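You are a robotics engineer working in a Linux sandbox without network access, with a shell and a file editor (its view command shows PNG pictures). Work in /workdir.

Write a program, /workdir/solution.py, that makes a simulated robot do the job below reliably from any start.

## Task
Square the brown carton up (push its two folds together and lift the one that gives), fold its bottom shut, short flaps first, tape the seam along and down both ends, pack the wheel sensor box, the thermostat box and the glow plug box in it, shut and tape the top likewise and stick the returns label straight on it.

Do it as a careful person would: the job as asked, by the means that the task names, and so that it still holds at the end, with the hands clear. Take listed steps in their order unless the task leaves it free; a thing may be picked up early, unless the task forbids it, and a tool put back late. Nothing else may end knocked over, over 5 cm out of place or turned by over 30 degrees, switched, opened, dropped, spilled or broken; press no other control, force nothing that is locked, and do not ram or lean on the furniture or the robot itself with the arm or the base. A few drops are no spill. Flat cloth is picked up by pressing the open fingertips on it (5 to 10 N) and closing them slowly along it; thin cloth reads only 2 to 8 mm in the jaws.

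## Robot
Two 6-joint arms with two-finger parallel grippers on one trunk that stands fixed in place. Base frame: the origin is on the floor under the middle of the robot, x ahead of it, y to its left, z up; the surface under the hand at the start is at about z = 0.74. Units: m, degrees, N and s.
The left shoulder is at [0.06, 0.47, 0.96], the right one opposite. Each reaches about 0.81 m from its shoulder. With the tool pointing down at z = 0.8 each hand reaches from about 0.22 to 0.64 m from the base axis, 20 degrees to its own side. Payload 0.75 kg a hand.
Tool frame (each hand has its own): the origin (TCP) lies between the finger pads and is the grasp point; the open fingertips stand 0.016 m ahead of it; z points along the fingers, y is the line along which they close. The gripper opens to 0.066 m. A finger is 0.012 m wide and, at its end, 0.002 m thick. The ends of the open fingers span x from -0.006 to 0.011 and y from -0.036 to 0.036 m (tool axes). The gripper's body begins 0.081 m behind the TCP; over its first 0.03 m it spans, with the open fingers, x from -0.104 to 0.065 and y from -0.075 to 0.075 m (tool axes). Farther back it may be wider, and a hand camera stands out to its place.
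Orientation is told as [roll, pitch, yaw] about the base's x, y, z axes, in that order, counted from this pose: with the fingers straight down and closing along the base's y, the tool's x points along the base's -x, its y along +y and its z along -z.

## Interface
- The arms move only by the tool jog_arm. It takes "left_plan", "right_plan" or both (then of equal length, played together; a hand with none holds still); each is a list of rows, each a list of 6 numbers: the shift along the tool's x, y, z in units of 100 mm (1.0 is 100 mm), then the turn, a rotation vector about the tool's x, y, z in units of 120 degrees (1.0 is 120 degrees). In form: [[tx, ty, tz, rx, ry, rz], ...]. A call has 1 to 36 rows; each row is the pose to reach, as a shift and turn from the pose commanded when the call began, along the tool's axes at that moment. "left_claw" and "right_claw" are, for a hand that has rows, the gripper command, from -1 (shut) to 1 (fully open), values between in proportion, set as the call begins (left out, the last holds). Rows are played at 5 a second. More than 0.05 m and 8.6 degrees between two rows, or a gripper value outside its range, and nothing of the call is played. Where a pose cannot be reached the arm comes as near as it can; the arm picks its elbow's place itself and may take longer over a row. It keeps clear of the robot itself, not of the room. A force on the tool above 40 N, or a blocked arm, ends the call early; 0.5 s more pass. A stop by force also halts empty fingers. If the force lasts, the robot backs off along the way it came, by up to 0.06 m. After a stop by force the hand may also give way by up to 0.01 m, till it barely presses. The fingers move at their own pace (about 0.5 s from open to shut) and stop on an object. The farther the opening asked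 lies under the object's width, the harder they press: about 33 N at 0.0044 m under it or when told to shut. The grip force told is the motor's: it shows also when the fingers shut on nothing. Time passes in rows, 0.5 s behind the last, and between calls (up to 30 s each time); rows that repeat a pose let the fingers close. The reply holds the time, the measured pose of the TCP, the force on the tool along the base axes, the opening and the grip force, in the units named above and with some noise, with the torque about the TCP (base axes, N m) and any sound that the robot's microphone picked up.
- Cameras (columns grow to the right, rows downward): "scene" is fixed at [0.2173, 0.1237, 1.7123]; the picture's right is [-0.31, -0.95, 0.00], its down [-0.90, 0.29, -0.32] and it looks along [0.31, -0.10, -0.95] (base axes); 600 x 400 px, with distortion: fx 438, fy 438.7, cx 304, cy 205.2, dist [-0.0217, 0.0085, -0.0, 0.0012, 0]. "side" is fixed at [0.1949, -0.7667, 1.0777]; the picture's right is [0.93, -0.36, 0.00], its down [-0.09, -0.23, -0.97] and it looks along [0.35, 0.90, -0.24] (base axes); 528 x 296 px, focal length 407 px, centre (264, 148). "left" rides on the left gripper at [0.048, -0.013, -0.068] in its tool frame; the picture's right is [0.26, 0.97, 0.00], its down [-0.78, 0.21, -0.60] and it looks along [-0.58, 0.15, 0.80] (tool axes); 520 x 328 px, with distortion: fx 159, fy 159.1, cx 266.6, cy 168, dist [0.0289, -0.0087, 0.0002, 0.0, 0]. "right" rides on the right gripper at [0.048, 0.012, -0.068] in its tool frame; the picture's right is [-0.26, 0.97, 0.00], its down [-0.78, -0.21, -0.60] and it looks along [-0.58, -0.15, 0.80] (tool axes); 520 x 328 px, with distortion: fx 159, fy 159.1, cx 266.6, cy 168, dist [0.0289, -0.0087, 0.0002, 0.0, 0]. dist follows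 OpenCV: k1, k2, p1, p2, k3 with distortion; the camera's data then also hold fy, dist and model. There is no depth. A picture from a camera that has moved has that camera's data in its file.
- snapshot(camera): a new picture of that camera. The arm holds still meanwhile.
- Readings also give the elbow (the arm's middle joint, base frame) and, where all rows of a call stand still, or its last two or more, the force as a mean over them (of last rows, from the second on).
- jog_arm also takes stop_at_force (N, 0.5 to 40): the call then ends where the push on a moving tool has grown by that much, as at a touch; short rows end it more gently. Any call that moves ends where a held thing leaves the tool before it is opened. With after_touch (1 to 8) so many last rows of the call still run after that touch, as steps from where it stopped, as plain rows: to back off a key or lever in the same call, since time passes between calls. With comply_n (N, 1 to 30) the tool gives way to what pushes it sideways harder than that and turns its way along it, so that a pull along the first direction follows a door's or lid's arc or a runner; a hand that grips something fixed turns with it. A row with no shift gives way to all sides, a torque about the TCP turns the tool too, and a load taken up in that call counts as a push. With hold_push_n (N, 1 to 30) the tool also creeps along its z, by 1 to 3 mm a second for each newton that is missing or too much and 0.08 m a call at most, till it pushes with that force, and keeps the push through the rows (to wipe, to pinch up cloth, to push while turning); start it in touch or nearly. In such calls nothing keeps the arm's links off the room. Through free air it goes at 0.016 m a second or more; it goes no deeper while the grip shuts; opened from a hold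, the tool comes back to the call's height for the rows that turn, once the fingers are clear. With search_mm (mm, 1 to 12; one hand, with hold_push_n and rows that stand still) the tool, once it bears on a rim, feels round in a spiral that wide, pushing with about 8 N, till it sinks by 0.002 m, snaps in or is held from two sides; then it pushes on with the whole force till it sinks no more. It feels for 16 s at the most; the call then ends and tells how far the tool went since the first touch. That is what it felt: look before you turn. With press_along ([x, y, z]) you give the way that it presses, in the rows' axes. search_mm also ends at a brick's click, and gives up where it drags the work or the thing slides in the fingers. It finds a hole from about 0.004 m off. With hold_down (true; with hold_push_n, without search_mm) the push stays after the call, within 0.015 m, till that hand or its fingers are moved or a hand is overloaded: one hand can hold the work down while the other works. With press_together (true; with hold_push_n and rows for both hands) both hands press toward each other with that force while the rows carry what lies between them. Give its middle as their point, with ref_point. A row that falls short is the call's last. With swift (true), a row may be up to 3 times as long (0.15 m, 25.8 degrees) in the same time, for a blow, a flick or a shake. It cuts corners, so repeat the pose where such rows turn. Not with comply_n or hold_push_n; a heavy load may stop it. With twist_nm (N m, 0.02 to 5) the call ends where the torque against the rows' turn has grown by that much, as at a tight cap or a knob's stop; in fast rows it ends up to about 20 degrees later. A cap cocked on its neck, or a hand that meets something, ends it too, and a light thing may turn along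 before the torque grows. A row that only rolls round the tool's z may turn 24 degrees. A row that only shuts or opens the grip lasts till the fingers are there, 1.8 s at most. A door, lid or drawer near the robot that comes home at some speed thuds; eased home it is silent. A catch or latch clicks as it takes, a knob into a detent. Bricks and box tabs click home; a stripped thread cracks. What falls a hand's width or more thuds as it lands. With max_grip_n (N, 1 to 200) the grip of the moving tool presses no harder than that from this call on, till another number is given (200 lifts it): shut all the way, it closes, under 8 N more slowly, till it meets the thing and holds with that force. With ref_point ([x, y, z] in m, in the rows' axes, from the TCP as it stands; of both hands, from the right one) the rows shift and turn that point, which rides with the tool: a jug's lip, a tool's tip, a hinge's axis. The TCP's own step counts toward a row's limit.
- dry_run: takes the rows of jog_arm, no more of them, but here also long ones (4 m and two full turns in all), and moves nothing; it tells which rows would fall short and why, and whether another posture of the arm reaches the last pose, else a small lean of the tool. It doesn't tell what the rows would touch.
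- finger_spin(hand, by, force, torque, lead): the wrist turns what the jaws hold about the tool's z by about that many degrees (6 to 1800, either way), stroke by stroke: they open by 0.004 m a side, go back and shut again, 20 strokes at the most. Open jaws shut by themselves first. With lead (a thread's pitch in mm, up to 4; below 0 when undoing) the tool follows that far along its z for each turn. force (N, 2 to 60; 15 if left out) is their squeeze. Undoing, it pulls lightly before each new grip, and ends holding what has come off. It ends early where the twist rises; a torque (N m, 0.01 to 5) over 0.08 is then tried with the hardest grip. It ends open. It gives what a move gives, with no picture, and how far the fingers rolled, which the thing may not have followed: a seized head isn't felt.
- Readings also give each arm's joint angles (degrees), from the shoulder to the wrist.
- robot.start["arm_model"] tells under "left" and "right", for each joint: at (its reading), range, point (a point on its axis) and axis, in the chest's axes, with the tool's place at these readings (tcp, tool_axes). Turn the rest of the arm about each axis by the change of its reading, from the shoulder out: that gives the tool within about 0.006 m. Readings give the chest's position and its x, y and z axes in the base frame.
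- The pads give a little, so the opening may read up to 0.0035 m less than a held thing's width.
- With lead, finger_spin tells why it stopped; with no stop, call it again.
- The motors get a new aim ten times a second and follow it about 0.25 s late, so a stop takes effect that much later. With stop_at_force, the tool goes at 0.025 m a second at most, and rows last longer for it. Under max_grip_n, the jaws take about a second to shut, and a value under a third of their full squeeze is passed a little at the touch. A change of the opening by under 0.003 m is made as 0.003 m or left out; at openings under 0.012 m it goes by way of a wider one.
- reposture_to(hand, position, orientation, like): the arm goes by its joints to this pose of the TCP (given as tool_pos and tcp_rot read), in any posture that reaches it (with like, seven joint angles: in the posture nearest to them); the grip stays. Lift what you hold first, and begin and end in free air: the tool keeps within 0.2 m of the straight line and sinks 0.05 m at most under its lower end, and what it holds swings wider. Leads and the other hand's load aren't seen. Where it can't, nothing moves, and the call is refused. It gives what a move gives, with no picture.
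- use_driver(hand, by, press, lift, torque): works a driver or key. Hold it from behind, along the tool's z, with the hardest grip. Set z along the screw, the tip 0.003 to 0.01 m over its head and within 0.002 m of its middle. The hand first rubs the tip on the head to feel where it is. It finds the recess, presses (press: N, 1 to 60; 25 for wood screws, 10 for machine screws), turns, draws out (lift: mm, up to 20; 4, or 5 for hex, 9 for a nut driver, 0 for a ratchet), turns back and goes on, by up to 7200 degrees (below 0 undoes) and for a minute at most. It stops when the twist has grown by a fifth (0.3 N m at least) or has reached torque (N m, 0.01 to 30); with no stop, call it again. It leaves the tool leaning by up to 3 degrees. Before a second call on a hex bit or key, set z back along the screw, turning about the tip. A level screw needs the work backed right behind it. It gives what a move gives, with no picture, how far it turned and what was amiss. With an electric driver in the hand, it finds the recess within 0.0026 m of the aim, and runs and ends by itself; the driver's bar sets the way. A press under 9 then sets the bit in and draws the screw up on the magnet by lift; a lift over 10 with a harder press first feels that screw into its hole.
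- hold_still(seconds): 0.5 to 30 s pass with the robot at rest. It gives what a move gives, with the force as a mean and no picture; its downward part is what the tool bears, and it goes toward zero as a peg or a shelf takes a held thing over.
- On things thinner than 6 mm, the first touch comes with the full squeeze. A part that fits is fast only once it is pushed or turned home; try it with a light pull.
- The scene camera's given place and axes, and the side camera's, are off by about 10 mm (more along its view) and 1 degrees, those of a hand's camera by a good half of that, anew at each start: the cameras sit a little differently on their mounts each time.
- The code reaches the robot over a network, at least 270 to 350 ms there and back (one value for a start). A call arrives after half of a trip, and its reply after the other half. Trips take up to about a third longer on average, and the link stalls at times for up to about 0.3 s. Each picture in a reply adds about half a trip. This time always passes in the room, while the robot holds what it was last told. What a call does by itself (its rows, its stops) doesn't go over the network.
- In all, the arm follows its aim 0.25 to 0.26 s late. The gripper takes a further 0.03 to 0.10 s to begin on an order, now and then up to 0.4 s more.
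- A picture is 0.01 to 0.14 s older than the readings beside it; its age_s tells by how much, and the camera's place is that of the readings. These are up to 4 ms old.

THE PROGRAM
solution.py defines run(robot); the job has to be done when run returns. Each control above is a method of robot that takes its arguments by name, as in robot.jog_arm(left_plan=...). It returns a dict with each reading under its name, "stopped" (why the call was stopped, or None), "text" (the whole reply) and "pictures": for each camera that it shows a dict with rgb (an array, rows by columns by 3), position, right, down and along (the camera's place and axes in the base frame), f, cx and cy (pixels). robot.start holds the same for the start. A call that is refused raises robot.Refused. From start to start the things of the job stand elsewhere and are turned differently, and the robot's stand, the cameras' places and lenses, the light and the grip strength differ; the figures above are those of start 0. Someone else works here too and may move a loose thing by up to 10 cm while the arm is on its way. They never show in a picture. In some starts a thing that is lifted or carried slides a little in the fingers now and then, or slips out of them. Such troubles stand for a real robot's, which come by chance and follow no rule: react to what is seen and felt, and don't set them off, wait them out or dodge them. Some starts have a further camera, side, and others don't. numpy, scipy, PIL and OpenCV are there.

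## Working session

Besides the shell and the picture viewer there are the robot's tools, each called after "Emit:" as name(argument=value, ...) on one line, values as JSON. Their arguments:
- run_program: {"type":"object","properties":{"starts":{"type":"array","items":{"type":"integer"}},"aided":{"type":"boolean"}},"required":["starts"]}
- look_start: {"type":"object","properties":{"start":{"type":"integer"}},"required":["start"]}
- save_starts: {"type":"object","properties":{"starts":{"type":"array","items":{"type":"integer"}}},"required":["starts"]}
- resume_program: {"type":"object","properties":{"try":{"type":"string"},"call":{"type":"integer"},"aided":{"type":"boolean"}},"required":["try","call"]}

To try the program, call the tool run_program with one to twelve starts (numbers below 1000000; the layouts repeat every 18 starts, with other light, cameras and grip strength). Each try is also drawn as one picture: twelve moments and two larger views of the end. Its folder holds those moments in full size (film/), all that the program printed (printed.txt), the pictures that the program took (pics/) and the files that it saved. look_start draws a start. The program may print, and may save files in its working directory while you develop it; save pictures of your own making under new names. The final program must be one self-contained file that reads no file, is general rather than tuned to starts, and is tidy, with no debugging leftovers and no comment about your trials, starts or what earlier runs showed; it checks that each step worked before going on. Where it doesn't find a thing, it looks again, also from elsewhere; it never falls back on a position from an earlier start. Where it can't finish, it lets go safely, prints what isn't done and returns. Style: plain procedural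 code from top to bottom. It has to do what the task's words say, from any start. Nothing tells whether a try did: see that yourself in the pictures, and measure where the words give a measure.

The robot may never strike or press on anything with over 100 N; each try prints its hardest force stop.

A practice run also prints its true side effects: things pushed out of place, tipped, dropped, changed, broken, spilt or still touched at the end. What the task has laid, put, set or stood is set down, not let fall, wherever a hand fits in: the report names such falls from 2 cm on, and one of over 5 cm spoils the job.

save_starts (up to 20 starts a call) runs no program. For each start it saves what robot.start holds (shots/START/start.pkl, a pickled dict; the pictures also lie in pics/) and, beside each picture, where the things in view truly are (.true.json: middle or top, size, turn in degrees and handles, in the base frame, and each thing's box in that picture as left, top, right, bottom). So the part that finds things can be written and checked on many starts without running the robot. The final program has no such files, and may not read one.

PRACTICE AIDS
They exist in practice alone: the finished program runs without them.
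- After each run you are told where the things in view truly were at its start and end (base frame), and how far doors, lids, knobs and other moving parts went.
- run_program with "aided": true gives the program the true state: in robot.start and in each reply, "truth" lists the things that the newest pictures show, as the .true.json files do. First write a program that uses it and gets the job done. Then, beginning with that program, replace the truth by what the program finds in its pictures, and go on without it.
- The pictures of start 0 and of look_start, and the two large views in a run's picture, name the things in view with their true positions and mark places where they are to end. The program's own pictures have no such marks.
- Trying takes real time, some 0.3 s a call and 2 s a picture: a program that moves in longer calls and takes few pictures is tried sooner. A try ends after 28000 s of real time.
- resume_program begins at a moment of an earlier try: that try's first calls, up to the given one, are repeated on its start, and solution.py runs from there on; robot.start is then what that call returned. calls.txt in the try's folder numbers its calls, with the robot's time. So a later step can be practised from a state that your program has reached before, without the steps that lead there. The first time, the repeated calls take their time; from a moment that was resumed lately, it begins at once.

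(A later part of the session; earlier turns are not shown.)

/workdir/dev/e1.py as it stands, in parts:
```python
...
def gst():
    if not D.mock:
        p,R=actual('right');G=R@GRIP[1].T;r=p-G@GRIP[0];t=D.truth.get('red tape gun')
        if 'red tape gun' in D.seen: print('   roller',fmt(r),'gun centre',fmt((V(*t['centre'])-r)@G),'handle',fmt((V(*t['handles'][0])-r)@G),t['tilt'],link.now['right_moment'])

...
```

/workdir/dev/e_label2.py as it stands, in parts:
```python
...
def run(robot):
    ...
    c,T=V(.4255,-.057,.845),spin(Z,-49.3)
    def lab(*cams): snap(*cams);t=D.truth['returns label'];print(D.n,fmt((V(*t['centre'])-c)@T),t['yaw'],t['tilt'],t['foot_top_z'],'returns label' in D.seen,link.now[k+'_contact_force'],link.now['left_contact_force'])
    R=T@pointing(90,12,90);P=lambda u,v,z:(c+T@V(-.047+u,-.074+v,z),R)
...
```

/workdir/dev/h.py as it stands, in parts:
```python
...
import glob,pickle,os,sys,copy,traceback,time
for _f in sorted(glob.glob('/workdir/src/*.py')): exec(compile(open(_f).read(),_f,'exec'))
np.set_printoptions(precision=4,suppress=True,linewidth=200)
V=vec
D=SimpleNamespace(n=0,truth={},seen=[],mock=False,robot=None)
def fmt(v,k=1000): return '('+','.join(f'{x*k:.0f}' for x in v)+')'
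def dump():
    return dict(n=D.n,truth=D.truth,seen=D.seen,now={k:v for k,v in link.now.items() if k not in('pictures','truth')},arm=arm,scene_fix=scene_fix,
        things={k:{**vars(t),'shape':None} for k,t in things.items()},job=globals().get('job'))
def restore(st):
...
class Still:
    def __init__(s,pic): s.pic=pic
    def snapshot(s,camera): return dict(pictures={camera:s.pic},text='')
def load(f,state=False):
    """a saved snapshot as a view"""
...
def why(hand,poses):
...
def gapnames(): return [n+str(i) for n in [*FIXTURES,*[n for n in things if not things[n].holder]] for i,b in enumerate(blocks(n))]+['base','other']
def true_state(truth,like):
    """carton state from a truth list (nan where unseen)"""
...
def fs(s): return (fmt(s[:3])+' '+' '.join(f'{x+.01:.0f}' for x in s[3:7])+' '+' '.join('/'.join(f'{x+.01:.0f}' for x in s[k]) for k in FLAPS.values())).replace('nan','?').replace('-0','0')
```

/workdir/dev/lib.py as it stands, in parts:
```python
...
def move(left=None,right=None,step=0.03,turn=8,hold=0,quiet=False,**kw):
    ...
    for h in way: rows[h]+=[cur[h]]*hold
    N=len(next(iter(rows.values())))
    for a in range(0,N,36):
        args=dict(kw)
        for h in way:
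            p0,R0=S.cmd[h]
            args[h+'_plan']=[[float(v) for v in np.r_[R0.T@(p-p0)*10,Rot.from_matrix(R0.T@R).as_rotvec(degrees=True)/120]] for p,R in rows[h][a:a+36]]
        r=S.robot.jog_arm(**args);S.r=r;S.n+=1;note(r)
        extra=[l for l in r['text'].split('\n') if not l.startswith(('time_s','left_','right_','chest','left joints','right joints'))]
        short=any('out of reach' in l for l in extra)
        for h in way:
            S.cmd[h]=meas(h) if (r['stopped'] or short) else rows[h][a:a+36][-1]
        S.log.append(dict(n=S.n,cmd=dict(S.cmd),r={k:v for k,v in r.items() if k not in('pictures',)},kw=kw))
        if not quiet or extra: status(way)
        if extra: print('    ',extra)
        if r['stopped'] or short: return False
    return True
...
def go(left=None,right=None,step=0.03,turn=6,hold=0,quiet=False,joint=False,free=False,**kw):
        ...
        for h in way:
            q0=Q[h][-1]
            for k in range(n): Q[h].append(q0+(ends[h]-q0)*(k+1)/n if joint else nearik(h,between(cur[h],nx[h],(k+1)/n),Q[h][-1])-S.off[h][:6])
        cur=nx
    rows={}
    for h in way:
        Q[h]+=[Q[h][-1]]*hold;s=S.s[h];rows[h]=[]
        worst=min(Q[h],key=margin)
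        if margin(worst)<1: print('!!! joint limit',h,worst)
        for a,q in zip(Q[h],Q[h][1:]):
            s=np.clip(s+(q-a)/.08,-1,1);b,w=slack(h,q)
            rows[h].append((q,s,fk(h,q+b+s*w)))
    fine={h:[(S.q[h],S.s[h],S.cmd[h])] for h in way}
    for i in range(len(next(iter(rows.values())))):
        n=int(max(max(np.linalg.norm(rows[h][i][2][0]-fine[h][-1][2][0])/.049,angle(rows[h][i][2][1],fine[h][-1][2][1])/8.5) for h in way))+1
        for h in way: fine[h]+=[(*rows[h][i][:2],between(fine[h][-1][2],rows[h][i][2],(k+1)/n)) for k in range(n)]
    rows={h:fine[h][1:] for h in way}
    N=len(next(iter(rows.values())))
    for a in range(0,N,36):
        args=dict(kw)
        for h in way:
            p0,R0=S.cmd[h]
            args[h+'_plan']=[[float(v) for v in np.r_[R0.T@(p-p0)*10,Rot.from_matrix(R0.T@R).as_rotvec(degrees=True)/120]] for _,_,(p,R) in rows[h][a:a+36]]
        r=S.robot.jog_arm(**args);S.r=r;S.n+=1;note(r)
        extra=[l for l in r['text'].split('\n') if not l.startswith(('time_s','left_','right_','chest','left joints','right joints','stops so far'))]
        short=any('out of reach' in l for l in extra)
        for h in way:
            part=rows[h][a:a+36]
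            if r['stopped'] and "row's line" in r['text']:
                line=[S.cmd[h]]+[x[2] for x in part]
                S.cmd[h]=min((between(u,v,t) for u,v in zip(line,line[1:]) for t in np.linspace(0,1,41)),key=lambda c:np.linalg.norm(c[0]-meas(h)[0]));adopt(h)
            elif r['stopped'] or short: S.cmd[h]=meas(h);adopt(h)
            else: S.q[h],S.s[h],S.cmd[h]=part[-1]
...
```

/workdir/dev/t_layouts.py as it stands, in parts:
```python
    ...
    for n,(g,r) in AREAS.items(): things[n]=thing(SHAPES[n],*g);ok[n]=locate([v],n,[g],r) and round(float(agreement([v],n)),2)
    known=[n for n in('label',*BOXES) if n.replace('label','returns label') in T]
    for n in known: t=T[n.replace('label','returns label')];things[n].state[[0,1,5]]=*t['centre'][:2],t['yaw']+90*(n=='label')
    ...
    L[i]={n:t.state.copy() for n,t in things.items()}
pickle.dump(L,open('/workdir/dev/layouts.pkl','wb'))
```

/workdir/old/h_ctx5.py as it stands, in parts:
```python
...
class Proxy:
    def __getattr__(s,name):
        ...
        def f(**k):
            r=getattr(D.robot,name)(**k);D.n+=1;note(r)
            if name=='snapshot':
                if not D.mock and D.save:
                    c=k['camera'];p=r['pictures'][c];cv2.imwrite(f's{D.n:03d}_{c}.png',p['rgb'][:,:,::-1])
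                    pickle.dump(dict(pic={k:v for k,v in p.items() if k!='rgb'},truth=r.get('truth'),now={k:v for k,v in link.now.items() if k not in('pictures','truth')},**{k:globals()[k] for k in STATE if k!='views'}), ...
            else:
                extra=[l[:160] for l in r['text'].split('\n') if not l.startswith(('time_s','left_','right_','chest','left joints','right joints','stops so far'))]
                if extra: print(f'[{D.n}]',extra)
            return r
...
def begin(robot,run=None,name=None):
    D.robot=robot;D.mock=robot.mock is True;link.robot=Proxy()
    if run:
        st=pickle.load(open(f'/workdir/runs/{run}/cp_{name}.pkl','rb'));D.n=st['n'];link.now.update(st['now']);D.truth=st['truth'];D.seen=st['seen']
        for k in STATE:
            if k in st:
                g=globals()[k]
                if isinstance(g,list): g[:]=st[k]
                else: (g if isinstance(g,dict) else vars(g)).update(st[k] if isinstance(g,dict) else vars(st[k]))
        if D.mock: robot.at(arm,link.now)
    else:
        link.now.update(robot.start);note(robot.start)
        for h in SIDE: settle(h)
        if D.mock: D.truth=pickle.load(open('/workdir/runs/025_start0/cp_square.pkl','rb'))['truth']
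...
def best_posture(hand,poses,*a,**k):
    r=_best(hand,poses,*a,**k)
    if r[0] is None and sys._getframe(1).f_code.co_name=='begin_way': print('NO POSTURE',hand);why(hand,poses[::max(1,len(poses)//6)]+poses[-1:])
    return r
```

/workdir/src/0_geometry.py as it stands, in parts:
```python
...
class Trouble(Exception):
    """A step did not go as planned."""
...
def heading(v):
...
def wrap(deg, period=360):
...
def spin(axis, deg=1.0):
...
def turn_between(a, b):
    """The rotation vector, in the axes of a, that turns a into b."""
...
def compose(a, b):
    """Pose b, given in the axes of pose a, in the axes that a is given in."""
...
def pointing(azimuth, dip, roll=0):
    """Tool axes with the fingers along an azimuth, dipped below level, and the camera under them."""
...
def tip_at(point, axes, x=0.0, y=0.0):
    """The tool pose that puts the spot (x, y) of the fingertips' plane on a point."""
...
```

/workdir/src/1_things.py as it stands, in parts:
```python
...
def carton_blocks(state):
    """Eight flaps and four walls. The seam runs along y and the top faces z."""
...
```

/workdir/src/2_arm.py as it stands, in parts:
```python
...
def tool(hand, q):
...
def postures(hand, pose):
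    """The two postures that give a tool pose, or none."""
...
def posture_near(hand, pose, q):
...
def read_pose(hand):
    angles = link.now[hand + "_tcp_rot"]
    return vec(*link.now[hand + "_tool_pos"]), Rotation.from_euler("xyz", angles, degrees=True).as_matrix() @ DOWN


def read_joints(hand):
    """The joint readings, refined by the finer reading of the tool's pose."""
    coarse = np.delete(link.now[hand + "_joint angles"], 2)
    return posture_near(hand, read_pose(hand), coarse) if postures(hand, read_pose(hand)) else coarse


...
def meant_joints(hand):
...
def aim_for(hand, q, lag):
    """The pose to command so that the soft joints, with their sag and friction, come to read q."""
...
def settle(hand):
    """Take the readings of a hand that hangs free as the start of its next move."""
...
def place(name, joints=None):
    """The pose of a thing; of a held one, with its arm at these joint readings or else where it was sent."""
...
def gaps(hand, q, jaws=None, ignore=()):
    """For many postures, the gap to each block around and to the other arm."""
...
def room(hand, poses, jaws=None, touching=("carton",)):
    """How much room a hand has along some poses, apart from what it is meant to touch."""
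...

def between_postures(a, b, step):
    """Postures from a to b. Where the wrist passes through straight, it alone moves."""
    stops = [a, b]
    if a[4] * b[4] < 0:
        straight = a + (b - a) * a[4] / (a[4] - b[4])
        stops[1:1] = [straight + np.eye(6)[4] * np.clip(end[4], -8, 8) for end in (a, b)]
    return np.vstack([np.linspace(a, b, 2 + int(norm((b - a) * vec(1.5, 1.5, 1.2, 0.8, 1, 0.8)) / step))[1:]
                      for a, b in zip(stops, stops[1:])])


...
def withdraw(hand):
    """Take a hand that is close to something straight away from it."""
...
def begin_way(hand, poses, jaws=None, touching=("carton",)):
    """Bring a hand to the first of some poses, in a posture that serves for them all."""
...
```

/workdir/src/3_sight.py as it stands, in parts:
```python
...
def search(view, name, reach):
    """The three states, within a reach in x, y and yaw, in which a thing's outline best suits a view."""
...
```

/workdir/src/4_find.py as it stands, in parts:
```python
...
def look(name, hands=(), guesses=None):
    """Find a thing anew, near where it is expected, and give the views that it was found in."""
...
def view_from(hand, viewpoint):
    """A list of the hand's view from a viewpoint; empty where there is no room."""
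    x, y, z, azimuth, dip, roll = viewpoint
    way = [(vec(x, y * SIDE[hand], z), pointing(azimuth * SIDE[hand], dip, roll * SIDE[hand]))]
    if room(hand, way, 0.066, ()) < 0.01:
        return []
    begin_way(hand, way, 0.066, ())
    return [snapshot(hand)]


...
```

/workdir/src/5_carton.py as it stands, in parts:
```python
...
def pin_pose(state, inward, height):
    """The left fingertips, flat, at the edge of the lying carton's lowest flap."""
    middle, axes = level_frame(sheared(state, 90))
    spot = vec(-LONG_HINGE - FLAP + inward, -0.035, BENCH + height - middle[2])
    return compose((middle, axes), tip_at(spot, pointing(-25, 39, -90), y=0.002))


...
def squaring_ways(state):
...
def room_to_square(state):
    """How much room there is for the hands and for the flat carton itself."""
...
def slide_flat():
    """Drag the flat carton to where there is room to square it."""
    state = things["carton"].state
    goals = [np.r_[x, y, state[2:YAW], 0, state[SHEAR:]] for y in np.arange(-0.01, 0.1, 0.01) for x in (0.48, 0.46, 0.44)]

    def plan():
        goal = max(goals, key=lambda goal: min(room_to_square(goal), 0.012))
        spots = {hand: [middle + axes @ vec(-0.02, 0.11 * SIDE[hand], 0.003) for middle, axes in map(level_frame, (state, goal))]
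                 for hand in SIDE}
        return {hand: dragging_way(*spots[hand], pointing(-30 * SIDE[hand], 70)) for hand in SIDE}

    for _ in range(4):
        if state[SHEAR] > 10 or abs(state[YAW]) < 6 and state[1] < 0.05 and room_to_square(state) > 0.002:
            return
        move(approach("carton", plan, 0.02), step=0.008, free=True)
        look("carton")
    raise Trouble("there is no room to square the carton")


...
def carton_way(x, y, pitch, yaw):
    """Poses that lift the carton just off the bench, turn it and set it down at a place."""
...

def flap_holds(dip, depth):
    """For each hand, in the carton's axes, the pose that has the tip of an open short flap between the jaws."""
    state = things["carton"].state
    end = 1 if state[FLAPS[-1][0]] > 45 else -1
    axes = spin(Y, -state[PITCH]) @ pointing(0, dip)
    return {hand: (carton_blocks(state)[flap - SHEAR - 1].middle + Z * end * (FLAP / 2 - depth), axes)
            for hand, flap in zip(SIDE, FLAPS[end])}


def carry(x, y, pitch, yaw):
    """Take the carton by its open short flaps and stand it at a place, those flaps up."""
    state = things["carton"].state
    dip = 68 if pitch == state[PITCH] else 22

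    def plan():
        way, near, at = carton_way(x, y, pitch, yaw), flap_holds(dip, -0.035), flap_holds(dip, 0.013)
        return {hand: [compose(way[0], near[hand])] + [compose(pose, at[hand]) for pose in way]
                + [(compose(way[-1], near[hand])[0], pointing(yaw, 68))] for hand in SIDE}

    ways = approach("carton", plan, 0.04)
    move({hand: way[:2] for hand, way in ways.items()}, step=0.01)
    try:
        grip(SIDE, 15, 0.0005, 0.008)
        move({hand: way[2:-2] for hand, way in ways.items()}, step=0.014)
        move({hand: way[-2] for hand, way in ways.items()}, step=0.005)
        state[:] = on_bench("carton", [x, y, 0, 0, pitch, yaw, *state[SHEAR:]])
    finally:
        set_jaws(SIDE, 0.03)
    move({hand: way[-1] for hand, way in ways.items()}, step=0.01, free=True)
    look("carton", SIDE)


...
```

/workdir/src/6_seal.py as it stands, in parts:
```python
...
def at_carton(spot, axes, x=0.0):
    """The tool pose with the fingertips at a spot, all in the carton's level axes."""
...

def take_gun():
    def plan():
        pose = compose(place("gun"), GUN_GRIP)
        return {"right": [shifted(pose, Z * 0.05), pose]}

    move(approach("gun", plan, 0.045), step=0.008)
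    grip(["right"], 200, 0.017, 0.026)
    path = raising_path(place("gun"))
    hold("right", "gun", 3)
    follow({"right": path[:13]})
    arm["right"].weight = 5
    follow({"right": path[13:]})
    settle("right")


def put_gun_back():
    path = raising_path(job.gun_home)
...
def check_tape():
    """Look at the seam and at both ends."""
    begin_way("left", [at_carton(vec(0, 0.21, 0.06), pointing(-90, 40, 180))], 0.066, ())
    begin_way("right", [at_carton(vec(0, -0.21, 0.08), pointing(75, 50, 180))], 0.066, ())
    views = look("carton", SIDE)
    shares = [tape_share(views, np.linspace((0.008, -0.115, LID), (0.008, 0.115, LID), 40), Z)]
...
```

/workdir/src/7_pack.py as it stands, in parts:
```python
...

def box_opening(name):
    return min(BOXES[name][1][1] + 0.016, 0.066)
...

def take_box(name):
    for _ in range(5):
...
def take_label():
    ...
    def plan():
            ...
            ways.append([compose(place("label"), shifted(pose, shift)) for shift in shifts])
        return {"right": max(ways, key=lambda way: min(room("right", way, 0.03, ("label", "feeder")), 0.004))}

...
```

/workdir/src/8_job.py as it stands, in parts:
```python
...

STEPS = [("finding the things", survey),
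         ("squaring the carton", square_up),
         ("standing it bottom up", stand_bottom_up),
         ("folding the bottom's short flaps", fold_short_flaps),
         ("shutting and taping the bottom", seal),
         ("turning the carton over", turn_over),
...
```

```bash
cd /workdir && cat >> src/8_job.py <<'EOF'


def back_off():
    """After trouble, put the gun back and take the hands that hold nothing away."""
    for hand in SIDE:
        if not len(arm[hand].held):
            withdraw(hand)
    if "gun" in things and things["gun"].holder:
        put_gun_back()


def attempt(title, action):
    """Do something, and tell whether it worked."""
    try:
        action()
    except (Trouble, link.robot.Refused) as trouble:
        print(f"Trouble while {title}: {trouble}.")
        return False
    return True


def work_through(steps):
    for index, (title, step) in enumerate(steps):
        for _ in range(TRIES):
            if attempt(title, step):
                break
            attempt("backing off", back_off)
        else:
            print("Not done:", ", ".join(title for title, _ in steps[index:]))
            return
    print("The carton is packed, taped and labelled.")


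def run(robot):
    link.robot = robot
    link.now.update(robot.start)
    for hand in SIDE:
        settle(hand)
    work_through(STEPS)
EOF
sed -i 's/^STEPS = \[("finding/TRIES = 4\nSTEPS = [("finding/' src/8_job.py
cat > dev/r.py <<'EOF'
"""run harness: logs to log.txt, saves snapshots and checkpoints, compares estimates with the truth"""
exec(open('/workdir/dev/h.py').read())
import builtins
D.log=None;D.save=True;D.step=0;D.tag=0
def print(*a,**k):
    if D.mock: return builtins.print(*a,**k)
    if D.log is None: D.log=open('log.txt','w')
    builtins.print(f'[{D.n}]',*a,file=D.log,flush=True)
    if str(a[0]).startswith(('Trouble','Not done','The ')): builtins.print(f'[{D.n}]',*[str(x)[:130] for x in a])
def note(r):
    for t in r.get('truth') or []: D.truth[t['name']]=t
    if 'truth' in r: D.seen=[t['name'] for t in r['truth']]
def stack(tb=None): return '>'.join(f'{f.name}:{f.lineno}' for f in (traceback.extract_tb(tb) if tb else traceback.extract_stack()) if '/src/' in f.filename and f.name not in('call','follow','move','attempt','work_through','run','snapshot'))
class Proxy:
    def __getattr__(s,name):
        if name in('start','Refused'): return getattr(D.robot,name)
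        def f(**k):
            r=getattr(D.robot,name)(**k);D.n+=1
            if D.mock: return r
            if name=='snapshot':
                note(r);D.last=r.get('truth') or []
                if D.save:
                    c=k['camera'];p=r['pictures'][c];cv2.imwrite(f's{D.n:03d}_{c}.png',p['rgb'][:,:,::-1]);link.now.update(r)
                    pickle.dump(dict(dump(),pic={k:v for k,v in p.items() if k!='rgb'},truth=r.get('truth')),open(f's{D.n:03d}_{c}.pkl','wb'))
            else:
                extra=[l[:110] for l in r['text'].split('\n') if not l.startswith(('time_s','left_','right_','chest','left joints','right joints','stops so far'))]
                print('  .',stack(),*[f"{h[0]}F={fmt(r[h+'_contact_force'],1)} o={r[h+'_opening']*1000:.1f}" for h in SIDE if h+'_plan' in k],*extra)
            return r
        return f
def error_of(name,truth):
    s=things[name].state
    if name=='carton':
        t=true_state(truth,s);return fs(s)+' | true '+fs(t)
    T={t['name']:t for t in truth};p,R=place(name)
    t=T.get({'label':'returns label','gun':'tape gun'}.get(name,name))
    if name=='gun': p=p+R@GUNC
    return f"{fmt(p)} {heading(R[:,0]):.0f}"+(f" | true-est {fmt(V(*t['centre'])-p)} yaw {wrap(t['yaw']-heading(R[:,0]),90):.0f} tilt {t['tilt']}" if t else '')
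GUNC=V(.14,.05,0)
_snapshot,_locate,_attempt,_lih,_scan,_best=snapshot,locate,attempt,look_in_hand,scan_flaps,best_posture
def snapshot(camera):
    v=_snapshot(camera);v.truth=getattr(D,'last',[]);return v
def locate(views,name,guesses,reach):
    t=time.process_time();ok=_locate(views,name,guesses,reach)
    print('look',name,''.join(v.camera[0] for v in views),f'{agreement(views,name):.2f}' if ok else 'FAIL',error_of(name,sum((v.truth for v in views),[])),f'{time.process_time()-t:.0f}s');return ok
def scan_flaps(views,flaps):
    _scan(views,flaps);print('scan',error_of('carton',sum((v.truth for v in views),[])))
def look_in_hand(name):
    s=things[name].state.copy();_lih(name);d=things[name].state-s;print('in hand',name,fmt(d[:3]),fmt(d[3:6],1),error_of(name,D.last))
def best_posture(hand,poses,*a,**k):
    r=_best(hand,poses,*a,**k)
    if r[1]<-.004 and sys._getframe(1).f_code.co_name=='begin_way': print('NO POSTURE',hand,r[1]);why(hand,poses[::max(1,len(poses)//6)]+poses[-1:])
    return r
def cp(name):
    if not D.mock: pickle.dump(dump(),open(f'cp_{name}.pkl','wb'));print(f'== cp {name} t={link.now["time_s"]:.0f}')
def attempt(title,action):
    titles=[t for t,_ in STEPS]
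    if title in titles and D.step!=titles.index(title): D.step=titles.index(title);cp(D.step)
    def traced():
        try: action()
        except Trouble as e: print('raised at',stack(e.__traceback__));raise
    return _attempt(title,traced)
def begin(robot,run=None,name=None):
    D.robot=robot;link.robot=Proxy()
    if run: restore(pickle.load(open(glob.glob(f'/workdir/runs/{run}*/cp_{name}.pkl')[0],'rb')))
    else:
        link.now.update(robot.start);note(robot.start)
        for h in SIDE: settle(h)
def go(robot,run=None,first=0,last=None,tries=4):
    global TRIES
    TRIES=tries;begin(robot,run,first);D.step=first
    work_through(STEPS[first:last])
    if last: cp(last)
EOF
cat > dev/mock.py <<'EOF'
"""kinematic stand-in for the robot: finds refused rows, reach and joint-limit trouble. usage: mock.py layout..."""
exec(open('/workdir/dev/r.py').read())
class Mock:
    class Refused(Exception): pass
    def __init__(s):
        s.cmd={k:(V(.35,.3*SIDE[k],1),pointing(0,90)) for k in SIDE};s.q={k:postures(k,s.cmd[k])[0] for k in SIDE};s.o={k:.066 for k in SIDE};s.t=0;s.start=s.reply();s.said={}
        for k in SIDE: s.cmd[k]=aim_for(k,s.q[k],np.zeros(6))
    def reply(s):
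        r=dict(time_s=s.t,stopped=None,text='time_s\nheard: rip snap')
        for k in SIDE:
            p,R=tool(k,s.q[k]);r.update({k+'_tool_pos':p,k+'_tcp_rot':Rotation.from_matrix(R@DOWN).as_euler('xyz',degrees=True),k+'_contact_force':V(0,0,0),k+'_moment':V(0,0,0),k+'_opening':s.o[k],k+'_joint angles':np.insert(s.q[k],2,0)})
        return r
    def say(s,what,k,val,*a):
        key=(stack(),what,k)
        if key not in s.said or val<s.said[key][0]: s.said[key]=(val,*a)
    def follow(s,k,c):
        q=posture_near(k,c,s.q[k])
        if (q<LOW).any() or (q>HIGH).any(): s.say('joint limit',k,0,q.round())
        if np.abs(q-s.q[k]).max()>35: s.say('jump',k,0,s.q[k].round(),q.round())
        lo,hi=[2*q-posture_near(k,aim_for(k,q,np.ones(6)*e),q) for e in(1,-1)]
        s.q[k]=np.clip(s.q[k],lo,hi)
    def check(s,ks):
        keep={k:arm[k].q for k in SIDE}
        for k in SIDE: arm[k].q=s.q[k]
        for k in ks:
            for n,g in zip(gapnames(),gaps(k,meant_joints(k)[None],s.o[k])[0]):
                travelling='travel' in stack()
                if g<(-.002 if travelling else -1 if n.startswith(('carton','label')) else -.016 if n.startswith('bench') else 0): s.say(n.rstrip('0123456789'),k,round(g,3))
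        for k in SIDE: arm[k].q=keep[k]
    def jog_arm(s,**a):
        ks=[k for k in SIDE if k+'_plan' in a];c0=dict(s.cmd)
        for i in range(len(a[ks[0]+'_plan'])):
            for k in ks:
                if k+'_claw' in a: s.o[k]=(a[k+'_claw']+1)*.033
                p0,R0=c0[k];r=a[k+'_plan'][i]
                c=(p0+R0@V(*r[:3])/10,R0@spin(V(*r[3:])*120))
                if norm(c[0]-s.cmd[k][0])>.05 or norm(turn_between(c[1],s.cmd[k][1]))>8.6: raise s.Refused('long row')
                s.cmd[k]=c;s.follow(k,c)
            s.t+=.2
            if i%2==0: s.check(ks)
        s.t+=.85
        return s.reply()
    def hold_still(s,seconds): s.t+=seconds;return s.reply()
def snapshot(camera): return SimpleNamespace(camera=camera)
def in_view(v,n): return 1
def fit(*a): pass
def agreement(*a): return 1
def look_in_hand(n): pass
def scan_flaps(*a): pass
def tape_share(*a): return 1
def locate(views,name,guesses,reach):
    s=things[name].state
    s[:]=LAY.pop(name) if name in LAY else min(guesses,key=lambda g:abs(g-s).sum());return True
def grip(hands,force,least,most):
    for k in hands: D.robot.o[k]=link.now[k+'_opening']=max(0,(least+most)/2)
D.mock=True
ALL=pickle.load(open('/workdir/dev/layouts.pkl','rb'));FRESH=copy.deepcopy((arm,job))
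QUIET=('take_gun','gun'),('put_gun_back','gun'),('take_box','box'),('pack:','box')
for i in sys.argv[1:]:
    LAY=dict(ALL[int(i)]);a,j=copy.deepcopy(FRESH);arm.update(a);vars(job).update(vars(j));D.n=0;m=Mock();t=time.process_time()
    print('--- layout',i);go(m,tries=1)
    for k,v in m.said.items():
        if 'travel' in k[0] or not any(a in k[0] and k[1].endswith(b) for a,b in QUIET): print('  ',*k,*v)
    print(f'calls {D.n} robot {m.t:.0f}s cpu {time.process_time()-t:.0f}s')
EOF
cd dev && export OMP_NUM_THREADS=1 && time python3 mock.py 0 2>&1 | tail -40
```

```text
--- layout 0
raised at square_up:100>slide_flat:77
Trouble while squaring the carton: there is no room to square the carton.
Not done: squaring the carton, standing it bottom up, folding the bottom's short flaps, shutting and taping the bottom, turning the carton over, packing the wheel sensor box, packing the glow plug box, packing the thermostat box, folding the top's short flaps, shutting and taping the top, sticking the label on, taking the hands clear
calls 38 robot 126s cpu 5s
real	0m5.378s
user	0m5.296s
sys	0m0.072s
```

```bash
cd /workdir/dev && export OMP_NUM_THREADS=1 && cat > /tmp/a.py <<'EOF'
import sys; sys.argv=['x','0']
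exec(open('/workdir/dev/mock.py').read())
s=things['carton'].state;print(fs(s))
for y in (-.02,0,.02,.04,.06):
  for x in(.48,.44):
    g=s.copy();g[:2]=x,y
    print(x,y,round(room_to_square(g),4),[round(room(h,w,0,('carton',*BOXES)),4) for h,w in squaring_ways(g).items()])
g[:2]=.48,0.01
for h,w in squaring_ways(g).items(): print(h);why(h,w)
EOF
python3 /tmp/a.py | tail -30; cat e_square.py; grep -n "def square0" -A28 e1.py
```

```text
--- layout 0
raised at square_up:100>slide_flat:77
Trouble while squaring the carton: there is no room to square the carton.
Not done: squaring the carton, standing it bottom up, folding the bottom's short flaps, shutting and taping the bottom, turning the carton over, packing the wheel sensor box, packing the glow plug box, packing the thermostat box, folding the top's short flaps, shutting and taping the top, sticking the label on, taking the hands clear
calls 38 robot 126s cpu 5s
(480,-20,747) 0 90 0 2 0/0/0/0 0/0/0/0
0.48 -0.02 -0.008 [np.float64(-0.008), np.float64(-0.0073)]
0.44 -0.02 -0.0352 [np.float64(-0.0352), np.float64(-0.0073)]
0.48 0 -0.008 [np.float64(-0.008), np.float64(-0.0051)]
0.44 0 -0.0352 [np.float64(-0.0352), np.float64(-0.0048)]
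0.48 0.02 -0.008 [np.float64(-0.008), np.float64(0.0025)]
0.44 0.02 -0.0352 [np.float64(-0.0352), np.float64(0.0027)]
0.48 0.04 -0.008 [np.float64(-0.008), np.float64(0.0186)]
0.44 0.04 -0.0352 [np.float64(-0.0352), np.float64(0.0188)]
0.48 0.06 -0.008 [np.float64(-0.008), np.float64(0.0146)]
0.44 0.06 -0.0352 [np.float64(-0.0352), 0.02]
left
   (315,65,792) (71,33,118,-107,36,-127) trunk0 0.013
   (315,65,752) (71,40,117,-113,38,-118) bench0 -0.009
right
   (410,-208,818) (35,27,100,4,50,-57) carton3 0.049
   (410,-208,758) (35,35,101,5,42,-58) carton1 -0.006
   (410,-192,759) (37,36,99,5,43,-56) carton1 -0.005
   (410,-185,804) (33,28,104,22,40,-73) feeder0 0.03
   (410,-156,854) (30,23,107,49,42,-95) feeder0 0.058
   (414,-113,885) (30,25,106,71,45,-112) feeder0 0.082
   (438,-62,899) (33,31,94,71,46,-106) other 0.109
   (445,-8,895) (38,37,83,70,43,-100) other 0.059
   (445,41,873) (42,45,73,68,41,-94) other 0.011
import sys; sys.path.insert(0,'/workdir/dev')
from lib import *
from e_pin import C
def run(robot):
    begin(robot)
    RL=aim(-25,39,-90);u=np.sign(low(RL))
    RR=frame(-Z,x=-Y)
    snap('scene')
    go(left=tip(V(.33,.055,.8),RL),right=tip(V(.48,-.228,.86),aim(0,90),.002),joint=True,quiet=True,left_claw=-1,right_claw=-1)
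    go(right=[tip(V(.48,y,z),aim(0,90),.002) for y,z in((-.232,.744),(-.2,.744),(-.21,.744),(-.21,.85))],step=.01,quiet=True)
    snap('scene');carton()
    o=C(.48,.065,0)-V(.48,.065,0) if S.robot.mock is not True else V(0,.025,0)
    L=lambda x,z:tip(V(x,.03,z)+o,RL,u*.002)
    go(left=L(.33,.75),step=.01,free=True,quiet=True)
    go(left=L(.33,.733),step=.005,quiet=True)
    zl=tipof('left',u*.002)[2]
    go(left=L(.327,zl+.009),free=True,quiet=True)
    go(left=L(.334,zl+.0065),free=True,quiet=True)
    go(left=L(.348,zl+.0065),step=.004,quiet=True)
    go(left=L(.354,zl+.000),step=.002,quiet=True)
    go(left=L(.351,zl-.012),step=.002);carton()
    H=C(.40,-.055,.7437)
    def arc(a,into):
        t=np.interp(a,(0,20,60,90,130),(3,15,50,55,55))
        d=rot(X,-a)@V(0,-.167,-.004)+rot(X,-min(a,90-t))@V(0,0,0)+rot(X,-max(a,90-t))@V(0,np.interp(a,(2,15),(.003,.015)),into)
        return tip(H+d,rot(X,t)@RR,0,-.006)
    p,R=arc(2,-.006);go(right=(p+V(0,0,.08),R),joint=True,quiet=True);go(right=(p,R),step=.01,free=True)
    def way(a,b): return [arc(t,np.interp(t,(2,30),(.01,.003))) for t in np.linspace(a,b,int(abs(a-b)/4)+2)]
    last=2
    for a in(2,10,30,60,90,110,125):
        go(right=way(last,a),step=.015);carton();last=a
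        if a>=90:
            go(right=way(a,55),step=.015,quiet=True);carton();last=55;snap('side')
    wait(20);carton()
    snap('scene')
    done()
9:def square0():
10-    RL=pointing(-25,39,-90);u=-np.sign(RL[2,1])*.002
11-    w=[tip_at(V(.48,y,z),pointing(0,90),0,.002) for y,z in((-.228,.84),(-.232,.744),(-.2,.744),(-.21,.744),(-.21,.85))]
12-    begin_way('right',w,0);move({'right':w},step=.01)
13-    snap('scene');o=V(.001,.024,0)
14-    L=lambda x,z:tip_at(V(x,.03,z)+o,RL,0,u)
15-    begin_way('left',[L(.33,.78),L(.33,.74)],0)
16-    move({'left':L(.33,.75)},step=.01,free=True)
17-    move({'left':L(.33,.733)},step=.005)
18-    p,R=actual('left');zl=(p+R@V(0,u,.016))[2]
19-    move({'left':L(.327,zl+.009)},free=True)
20-    move({'left':L(.334,zl+.0065)},free=True)
21-    move({'left':[L(.348,zl+.0065),L(.354,zl),L(.351,zl-.012)]},step=.003);st('left')
22-    H=V(.411,-.034,.7437)
23-    def arc(a,into):
24-        t=np.interp(a,(0,20,60,90,130),(3,15,50,55,55))
25-        d=spin(X,-a)@V(np.interp(a,(60,90),(0,.035)),-.167,-.004)+spin(X,-max(a,90-t))@V(0,np.interp(a,(2,15),(.003,.015)),into)
26-        return tip_at(H+d,pointing(90,90-t),-.006)
27-    def way(a,b): return [arc(t,np.interp(t,(2,30),(.01,.003))) for t in np.linspace(a,b,int(abs(a-b)/4)+2)]
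28-    p,R=arc(2,-.006);begin_way('right',[(p+Z*.06,R)]+way(2,133)[::4]);move({'right':(p,R)},step=.01,free=True)
29-    move({'right':way(2,133)},step=.015);st('right');wait(20)
30-    move({'right':way(133,70)},free=True);st()
31-    move({'left':[meant('left',V(0,0,.018)),meant('left',V(-.03,0,.02)),meant('left',V(-.04,0,.06))]},free=True)
32-    snap('scene')
33-def two(ps): return {k:[p[k] for p in ps] for k in SIDE}
34-def upright():
35-    """centre and level axes (long side nearest +x first) of the true carton"""
36-    c,A=truebox();return c,spin(Z,wrap(heading(A[:,1]),180))
37-GRIP=[V(.195,.034,.004),np.eye(3)]
```

```bash
cd /workdir/dev && export OMP_NUM_THREADS=1 && cat > /tmp/a.py <<'EOF'
import sys; sys.argv=['x','0']
exec(open('/workdir/dev/mock.py').read())
for roll in(-90,90):
 for dip in(39,45,50):
  for az in(-25,-40,-50):
    o=[]
    for x in(.48,.46,.44):
        w=[tip_at(V(x-.1365-.018,.1,z),pointing(az,dip,roll)) for z in(.78,.74)];o.append(round(float(room('left',w,0,('carton',*BOXES))),3))
    print(roll,dip,az,o)
EOF
python3 /tmp/a.py | tail -18
```

```text
-90 39 -25 [-0.01, -0.029, -0.037]
-90 39 -40 [0.006, -0.012, -0.031]
-90 39 -50 [0.019, 0.004, -0.016]
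-90 45 -25 [0.004, -0.013, -0.024]
-90 45 -40 [0.017, 0.001, -0.016]
-90 45 -50 [0.014, 0.014, -0.004]
-90 50 -25 [0.017, 0.0, -0.018]
-90 50 -40 [0.007, 0.01, -0.004]
-90 50 -50 [0.003, 0.005, 0.005]
90 39 -25 [-0.01, -0.029, -0.049]
90 39 -40 [-0.013, -0.033, -0.05]
90 39 -50 [-0.011, -0.031, -0.05]
90 45 -25 [-0.001, -0.021, -0.04]
90 45 -40 [-0.006, -0.026, -0.04]
90 45 -50 [-0.005, -0.025, -0.04]
90 50 -25 [0.006, -0.014, -0.033]
90 50 -40 [0.0, -0.02, -0.033]
90 50 -50 [0.0, -0.02, -0.033]
```

```bash
cd /workdir && sed -i 's/pointing(-25, 39, -90)/pointing(-45, 42, -90)/; s/for x in (0.48, 0.46, 0.44)/for x in (0.48, 0.47, 0.46)/' src/5_carton.py && cd dev && export OMP_NUM_THREADS=1 && time python3 mock.py 0 2>&1 | cut -c1-170 | tail -40
```

```text
--- layout 0
raised at square_up:100>slide_flat:77
Trouble while squaring the carton: there is no room to square the carton.
Not done: squaring the carton, standing it bottom up, folding the bottom's short flaps, shutting and taping the bottom, turning the carton over, packing the wheel sensor 
calls 38 robot 132s cpu 5s
real	0m5.611s
user	0m5.527s
sys	0m0.078s
```

```bash
cd /workdir && python3 - <<'EOF'
import re
p='src/5_carton.py';s=open(p).read()
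s=s.replace('''for x in (0.48, 0.47, 0.46)]

    def plan():
        goal = max(goals, key=lambda goal: min(room_to_square(goal), 0.012))
''','''for x in (0.48, 0.47, 0.46)]
    goal = max(goals, key=lambda goal: min(room_to_square(goal), 0.012))

    def plan():
''')
s=s.replace('''step=0.008, free=True)
        look("carton")
    raise Trouble("there is no room to square''','''step=0.008, free=True)
        state[:] = goal
        look("carton")
    raise Trouble("there is no room to square''')
open(p,'w').write(s)
EOF
cd dev && export OMP_NUM_THREADS=1 && time python3 mock.py 0 2>&1 | cut -c1-170 | tail -40
```

```text
--- layout 0
pin -7.0 -12.0
NO POSTURE left -inf
   (312,247,829) (73,27,145,-103,66,171) trunk0 0.004
   (360,247,843) (63,24,141,-111,62,166) carton0 -0.006
   (363,205,925) (60,4,127,-68,44,110) carton3 -0.004
   (365,163,987) (55,5,102,-27,59,67) carton3 0.055
   (378,122,1020) (50,19,72,-6,84,51) carton3 0.088
   (399,122,1022) (42,34,47,8,107,44) carton3 0.089
   (410,122,995) (39,45,36,15,116,44) carton3 0.063
   (410,122,1043) (52,17,74,-18,76,54) carton3 0.111
raised at stand_bottom_up:10>stand_up:168>carry:151>approach:103>begin_way:326
Trouble while standing it bottom up: the left hand has no room or reach for its work.
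Not done: standing it bottom up, folding the bottom's short flaps, shutting and taping the bottom, turning the carton over, packing the wheel sensor box, packing the glow
   square_up:104>pin_lower_layer:93 bench left -0.02
   square_up:104>pin_lower_layer:93 wheel sensor box left -0.0
calls 44 robot 163s cpu 3s
real	0m3.398s
user	0m3.328s
sys	0m0.073s
```

```bash
cd /workdir/dev && cat e_flip.py; grep -n "def carry0" -A22 e1.py; cat e_roll.py | head -40
```

```text
import sys; sys.path.insert(0,'/workdir/dev')
from e1 import *
def squeeze(c,A,into):
    return {k:touch(c+A@V(-.042,s*(.1235-into),.012),A@pointing(-90*s,max(0,100*A[2,2]-90)*(s<0),RL*s),-s*A[:,1]) for k,s in SIDE.items()}
RL=0
def pin(c,A,deep=.012,dip=24):
    return {k:(c+A@V(-.1315+deep,s*.121,0),A@pointing(0,dip)) for k,s in SIDE.items()}
def run(robot):
    begin(robot,'039_start0','gundown')
    c,T=upright();A=T@spin(Z,90);h0=heading(A[:,0])
    obstacles['carton']=(c-Z*.04,T,V(.125,.09,.095))
    to=V(.48,0.03,0);I=.005
    def at(t,up=.015):
        s=min(1,t/50);return (c+(to-c)*s)*V(1,1,0)+Z*(.74+.0885*sin(t)+.136*cos(t)+up),spin(Z,h0*(1-s))@spin(Y,t)
    W=[squeeze(c,A,-.015),squeeze(c,A,I)]+[squeeze(*at(t),I) for t in range(0,91,10)]+[squeeze(*at(90,0),I),squeeze(*at(90,0),-.02)]
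    print([W[-1][k][1][2,0] for k in SIDE])
    for k in SIDE: begin_way(k,two(W)[k],.045)
    move(two(W[:2]),step=.005);st(*SIDE)
    move(two(W[2:-2]),step=.012);snap('side');st(*SIDE)
    move(two(W[-2:]),step=.006,free=True);snap('scene');st(*SIDE)
    cp('lying')
    c,A=(at(90,0)[0],np.eye(3)) if D.mock else truebox();A=spin(Z,wrap(heading(A[:,0]),180));print(c,heading(A[:,0]))
    obstacles['carton']=(c-X*.04,A,V(.097,.125,.09))
    def at(t,up=.012): return V(np.interp(t,(15,90),(c[0],.42)),np.interp(t,(0,60),(c[1],0)),.74+.0885*cos(t)+.0525*sin(t)+up),spin(Y,t)
    W=[pin(c,A,-.03),pin(c,A)]+[pin(*at(t)) for t in range(0,91,15)]
    for k in SIDE: begin_way(k,two(W)[k],.04)
    move(two(W[:2]),step=.01)
    move(two(W[1:2]),jaws=0,pause=6,max_grip_n=15);st(*SIDE)
    move(two(W[2:6]),step=.015);snap('side');st(*SIDE)
    move(two(W[6:]),step=.015);snap('side');st(*SIDE)
    move(two([pin(*at(90,-.001))]),step=.005)
    move(two([pin(*at(90,-.001))]),jaws=.03,pause=3)
    move(two([pin(*at(90,0),-.04,-20)]),step=.01,free=True);snap('scene');st()
    cp('flipped')
115:def carry0(c,A,to,yaw,dip=80):
116-    obstacles['carton']=(c+Z*.04,A,V(.09,.125,.097))
117-    pin=lambda c,A,deep=.012:{k:(c+A@V(0,s*.121,.1315-deep),A@pointing(0,dip)) for k,s in SIDE.items()}
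118-    c2,A2=V(*to,c[2]),spin(Z,yaw)
119-    W=[pin(c,A,-.035),pin(c,A),pin(c+Z*.015,A),pin(c2+Z*.015,A2),pin(c2,A2),pin(c2,A2,-.04)]
120-    for k in SIDE: begin_way(k,two(W)[k],.04)
121-    move(two(W[:2]),step=.01);move(two(W[1:2]),jaws=0,pause=6,max_grip_n=15)
122-    move(two(W[2:5]),step=.012);st(*SIDE);move(two(W[4:5]),jaws=.03,pause=3);move(two(W[5:]),step=.01,free=True)
123-    c,A=now_up(c2,yaw);obstacles['carton']=(c+Z*.04,A,V(.09,.125,.097));print('carried',fmt(c),round(heading(A[:,0]),1));return c,A
124-def pack0(n,c,A,x,y,pitch,tilt,up=0):
125-    k='left';t=D.truth[n];b=V(*t['centre']);H=t['size'][2];g=b+Z*(H/2-.004)
126-    o=[]
127-    for f,ln in product((0,180),(0,)):
128-        R=spin(Z,t['yaw']+f)@spin(X,ln)@pointing(0,90-pitch);w=[(g+Z*.05,R),(g,R)];o.append((best_posture(k,w,ignore=('bench',))[1],w))
129-    print('room',[round(a[0],3) for a in o]);w=max(o,key=lambda a:a[0])[1];begin_way(k,w,.066);move({k:w},step=.008);move({k:w[1]},jaws=0,pause=6,max_grip_n=14);move({k:w[0]},free=True);st(k)
130-    R=A@spin(Y,tilt)@pointing(-90,90-pitch);z=.749+up+(H-.004)*cos(tilt)+t['size'][1]/2*abs(sin(tilt))
131-    P=c*V(1,1,0)+A@V(x,y,0);w=[(P+A@V(0,.05,.985),R),(P+Z*.9,R),(P+Z*z,R)]
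132-    arm[k].held=np.array([[0,0,.015,.03],[.03,0,.015,.035],[-.03,0,.015,.035]]);arm[k].weight=1
133-    begin_way(k,w);move({k:w},step=.012);st(k);print(D.truth[n]['centre'],D.truth[n]['tilt'])
134-    move({k:w[2]},jaws=t['size'][1]+.010,pause=3);arm[k].held=np.zeros((0,4));arm[k].weight=0;move({k:w[1::-1]},step=.015,free=True);snap('left');st();print(fmt((V(*D.truth[n]['centre'])-c)@A),D.truth[n]['yaw'],D.truth[n]['tilt'])
135-def short0(c,T,most):
136-    def fl(a,off=0):
137-        o={}
import sys; sys.path.insert(0,'/workdir/dev')
from e1 import *
def pin(c,A,deep=.012,dip=20):
    return {k:(c+A@V(-.1315+deep,s*.121,0),A@pointing(0,dip)) for k,s in SIDE.items()}
def two(ps): return {k:[p[k] for p in ps] for k in SIDE}
def run(robot):
    begin(robot,'025_start0','square')
    c,A=truebox();print(c,A)
    for n in D.seen:
        if 'carton' in n: print(n,(V(*D.truth[n].get('centre',[0,0,0]))-c)@A,D.truth[n].get('size'))
    obstacles['carton']=(c,A,V(.137,.125,.09))
    def at(t,up=.01): return V(np.interp(t,(15,90),(c[0],.405)),np.interp(t,(0,60),(c[1],0)),.74+.0875*cos(t)+.1355*sin(t)+up),spin(Y,t)
    W=[pin(c,A,-.03),pin(c,A)]+[pin(*at(t)) for t in range(0,91,15)]
    for k in SIDE: begin_way(k,two(W)[k],.04)
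    move(two(W[:2]),step=.01);st(*SIDE)
    move(two(W[1:2]),jaws=0,pause=6,max_grip_n=15);st(*SIDE)
    snap('side')
    move(two(W[2:]),step=.015);st(*SIDE);snap('side')
    move(two([pin(*at(90,-.001))]),step=.005);st(*SIDE)
    move(two([pin(*at(90,-.001))]),jaws=.03,pause=3);st(*SIDE)
    move(two([pin(*at(90,0),-.03,-20)]),step=.01,free=True);snap('side','scene');st()
    cp('up')
    c,A=at(90,0) if D.mock else truebox()
    obstacles['carton']=(c,A,V(.137,.125,.09))
    def fl(a,off=0):
        o={}
        for k,s in SIDE.items():
            d=A[:,1]*s;R=pointing(heading(-d),np.interp(a,(0,135),(45,60)));f=Z*cos(a)-d*sin(a);n=d*cos(a)+Z*sin(a)
            o[k]=tip_at(c+Z*.0465+d*.1215+f*.06+n*(.005+off),R)
        return o
    for k in SIDE: begin_way(k,two([fl(0,.025),fl(60),fl(135)])[k],0)
    last=0
    for a in(30,60,90,105,120,135):
        move(two([fl(t) for t in np.arange(last,a+1,5)]));st('left',tag=a)
        last=max(0,a-70)
        move(two([fl(t) for t in np.arange(a,last-1,-10)]));st()
    snap('side')
```

```bash
cd /workdir && cat > dev/ed.py <<'EOF'
import glob
def rep(old,new,count=1):
    hits=[(f,open(f).read()) for f in sorted(glob.glob('/workdir/src/*.py'))]
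    hits=[(f,s) for f,s in hits if old in s]
    n=sum(s.count(old) for f,s in hits)
    assert n==count or (count is None and n),(n,old)
    for f,s in hits: open(f,'w').write(s.replace(old,new))
def func(name,new):
    """replace a top-level function"""
    import re
    for f in sorted(glob.glob('/workdir/src/*.py')):
        s=open(f).read();m=re.search(rf'^def {name}\(.*?(?=^\n\n\S|\Z)',s,re.S|re.M)
        if m:
            open(f,'w').write(s[:m.start()]+(new.strip('\n')+'\n'+s[m.end():] if new else s[m.end()+2:]));return
    raise KeyError(name)
EOF
cd dev && python3 - <<'EOF'
from ed import *
rep('min(room_to_square(goal), 0.012)','min(room_to_square(goal), 0.002)')
rep('room_to_square(state) > 0.002','room_to_square(state) > -0.003')
rep('''def between_postures(''','''def roomiest(hand, ways, jaws=None, touching=("carton",)):
    """The first of some ways that leaves a hand enough room, or else the best of them."""
    return max(ways, key=lambda way: min(room(hand, way, jaws, touching), 0.008))


def between_postures(''')
func('flap_holds','''
def flap_hold(hand, dip, roll, depth):
    """In the carton's axes, the pose that has the tip of an open short flap between the jaws."""
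    state = things["carton"].state
    end = 1 if state[FLAPS[-1][0]] > 45 else -1
    flap = carton_blocks(state)[FLAPS[end][hand == "right"] - SHEAR - 1]
    return flap.middle + Z * end * (FLAP / 2 - depth), spin(Y, -state[PITCH]) @ pointing(0, dip, roll)
''')
rep('''    dip = 68 if pitch == state[PITCH] else 22

    def plan():
        way, near, at = carton_way(x, y, pitch, yaw), flap_holds(dip, -0.035), flap_holds(dip, 0.013)
        return {hand: [compose(way[0], near[hand])] + [compose(pose, at[hand]) for pose in way]
                + [(compose(way[-1], near[hand])[0], pointing(yaw, 68))] for hand in SIDE}
''','''    leans = list(product((0, 180), (68, 80, 55) if pitch == state[PITCH] else (22, 14, 30)))

    def carrying_way(hand, roll, dip):
        way, near, at = carton_way(x, y, pitch, yaw), flap_hold(hand, dip, roll, -0.035), flap_hold(hand, dip, roll, 0.013)
        return [compose(way[0], near), *[compose(pose, at) for pose in way], (compose(way[-1], near)[0], pointing(yaw, 68, roll))]

    def plan():
        return {hand: roomiest(hand, [carrying_way(hand, *lean) for lean in leans], 0.04) for hand in SIDE}
''')
rep('''max(ways, key=lambda way: min(room("right", way, 0.03, ("label", "feeder")), 0.004))''','''roomiest("right", ways, 0.03, ("label", "feeder"))''')
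EOF
export OMP_NUM_THREADS=1 && time python3 mock.py 0 2>&1 | cut -c1-170 | tail -40
```

```text
--- layout 0
pin -7.0 -12.0
NO POSTURE left -inf
   (301,128,947) (56,-5,134,-66,2,-113) carton8 0.088
   (301,128,947) (56,-5,134,-66,2,-113) carton8 0.088
raised at seal:179>check_tape:162>begin_way:331
Trouble while shutting and taping the bottom: the left hand has no room or reach for its work.
Not done: shutting and taping the bottom, turning the carton over, packing the wheel sensor box, packing the glow plug box, packing the thermostat box, folding the top's 
   square_up:104>pin_lower_layer:93 bench left -0.02
   seal:176>take_gun:92 bench right -0.031
   seal:177>draw_tape:144>roll:126 other right -0.011
   seal:177>draw_tape:147 other right -0.011
   seal:178>put_gun_back:103 bench right -0.021
calls 99 robot 347s cpu 10s
real	0m10.252s
user	0m10.137s
sys	0m0.114s
```

```bash
cd /workdir/dev && python3 - <<'EOF'
from ed import *
rep('''    begin_way("left", [at_carton(vec(0, 0.21, 0.06), pointing(-90, 40, 180))], 0.066, ())
    begin_way("right", [at_carton(vec(0, -0.21, 0.08), pointing(75, 50, 180))], 0.066, ())
''','''    for hand, side in SIDE.items():
        ways = [[at_carton(vec(0, 0.165 * side, 0.05), pointing(-90 * side - turn, dip, 180))]
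                for turn, dip in product((0, 20, 40), (65, 80))]
        begin_way(hand, roomiest(hand, ways, 0.066, ()), 0.066, ())
''')
EOF
sed -i "s/QUIET=('take_gun','gun'),('put_gun_back','gun'),/QUIET=('pin_lower','bench'),('_gun','bench'),('_gun','gun'),/" mock.py
export OMP_NUM_THREADS=1 && time python3 mock.py 0 2>&1 | cut -c1-170 | tail -40
```

```text
--- layout 0
pin -7.0 -12.0
tape [1 1 1]
raised at pack:92>take_box:53
Trouble while packing the glow plug box: the glow plug box cannot be taken.
Not done: packing the glow plug box, packing the thermostat box, folding the top's short flaps, shutting and taping the top, sticking the label on, taking the hands clear
   seal:179>draw_tape:144>roll:126 other right -0.011
   seal:179>draw_tape:147 other right -0.011
calls 155 robot 528s cpu 21s
real	0m21.424s
user	0m20.895s
sys	0m0.367s
```

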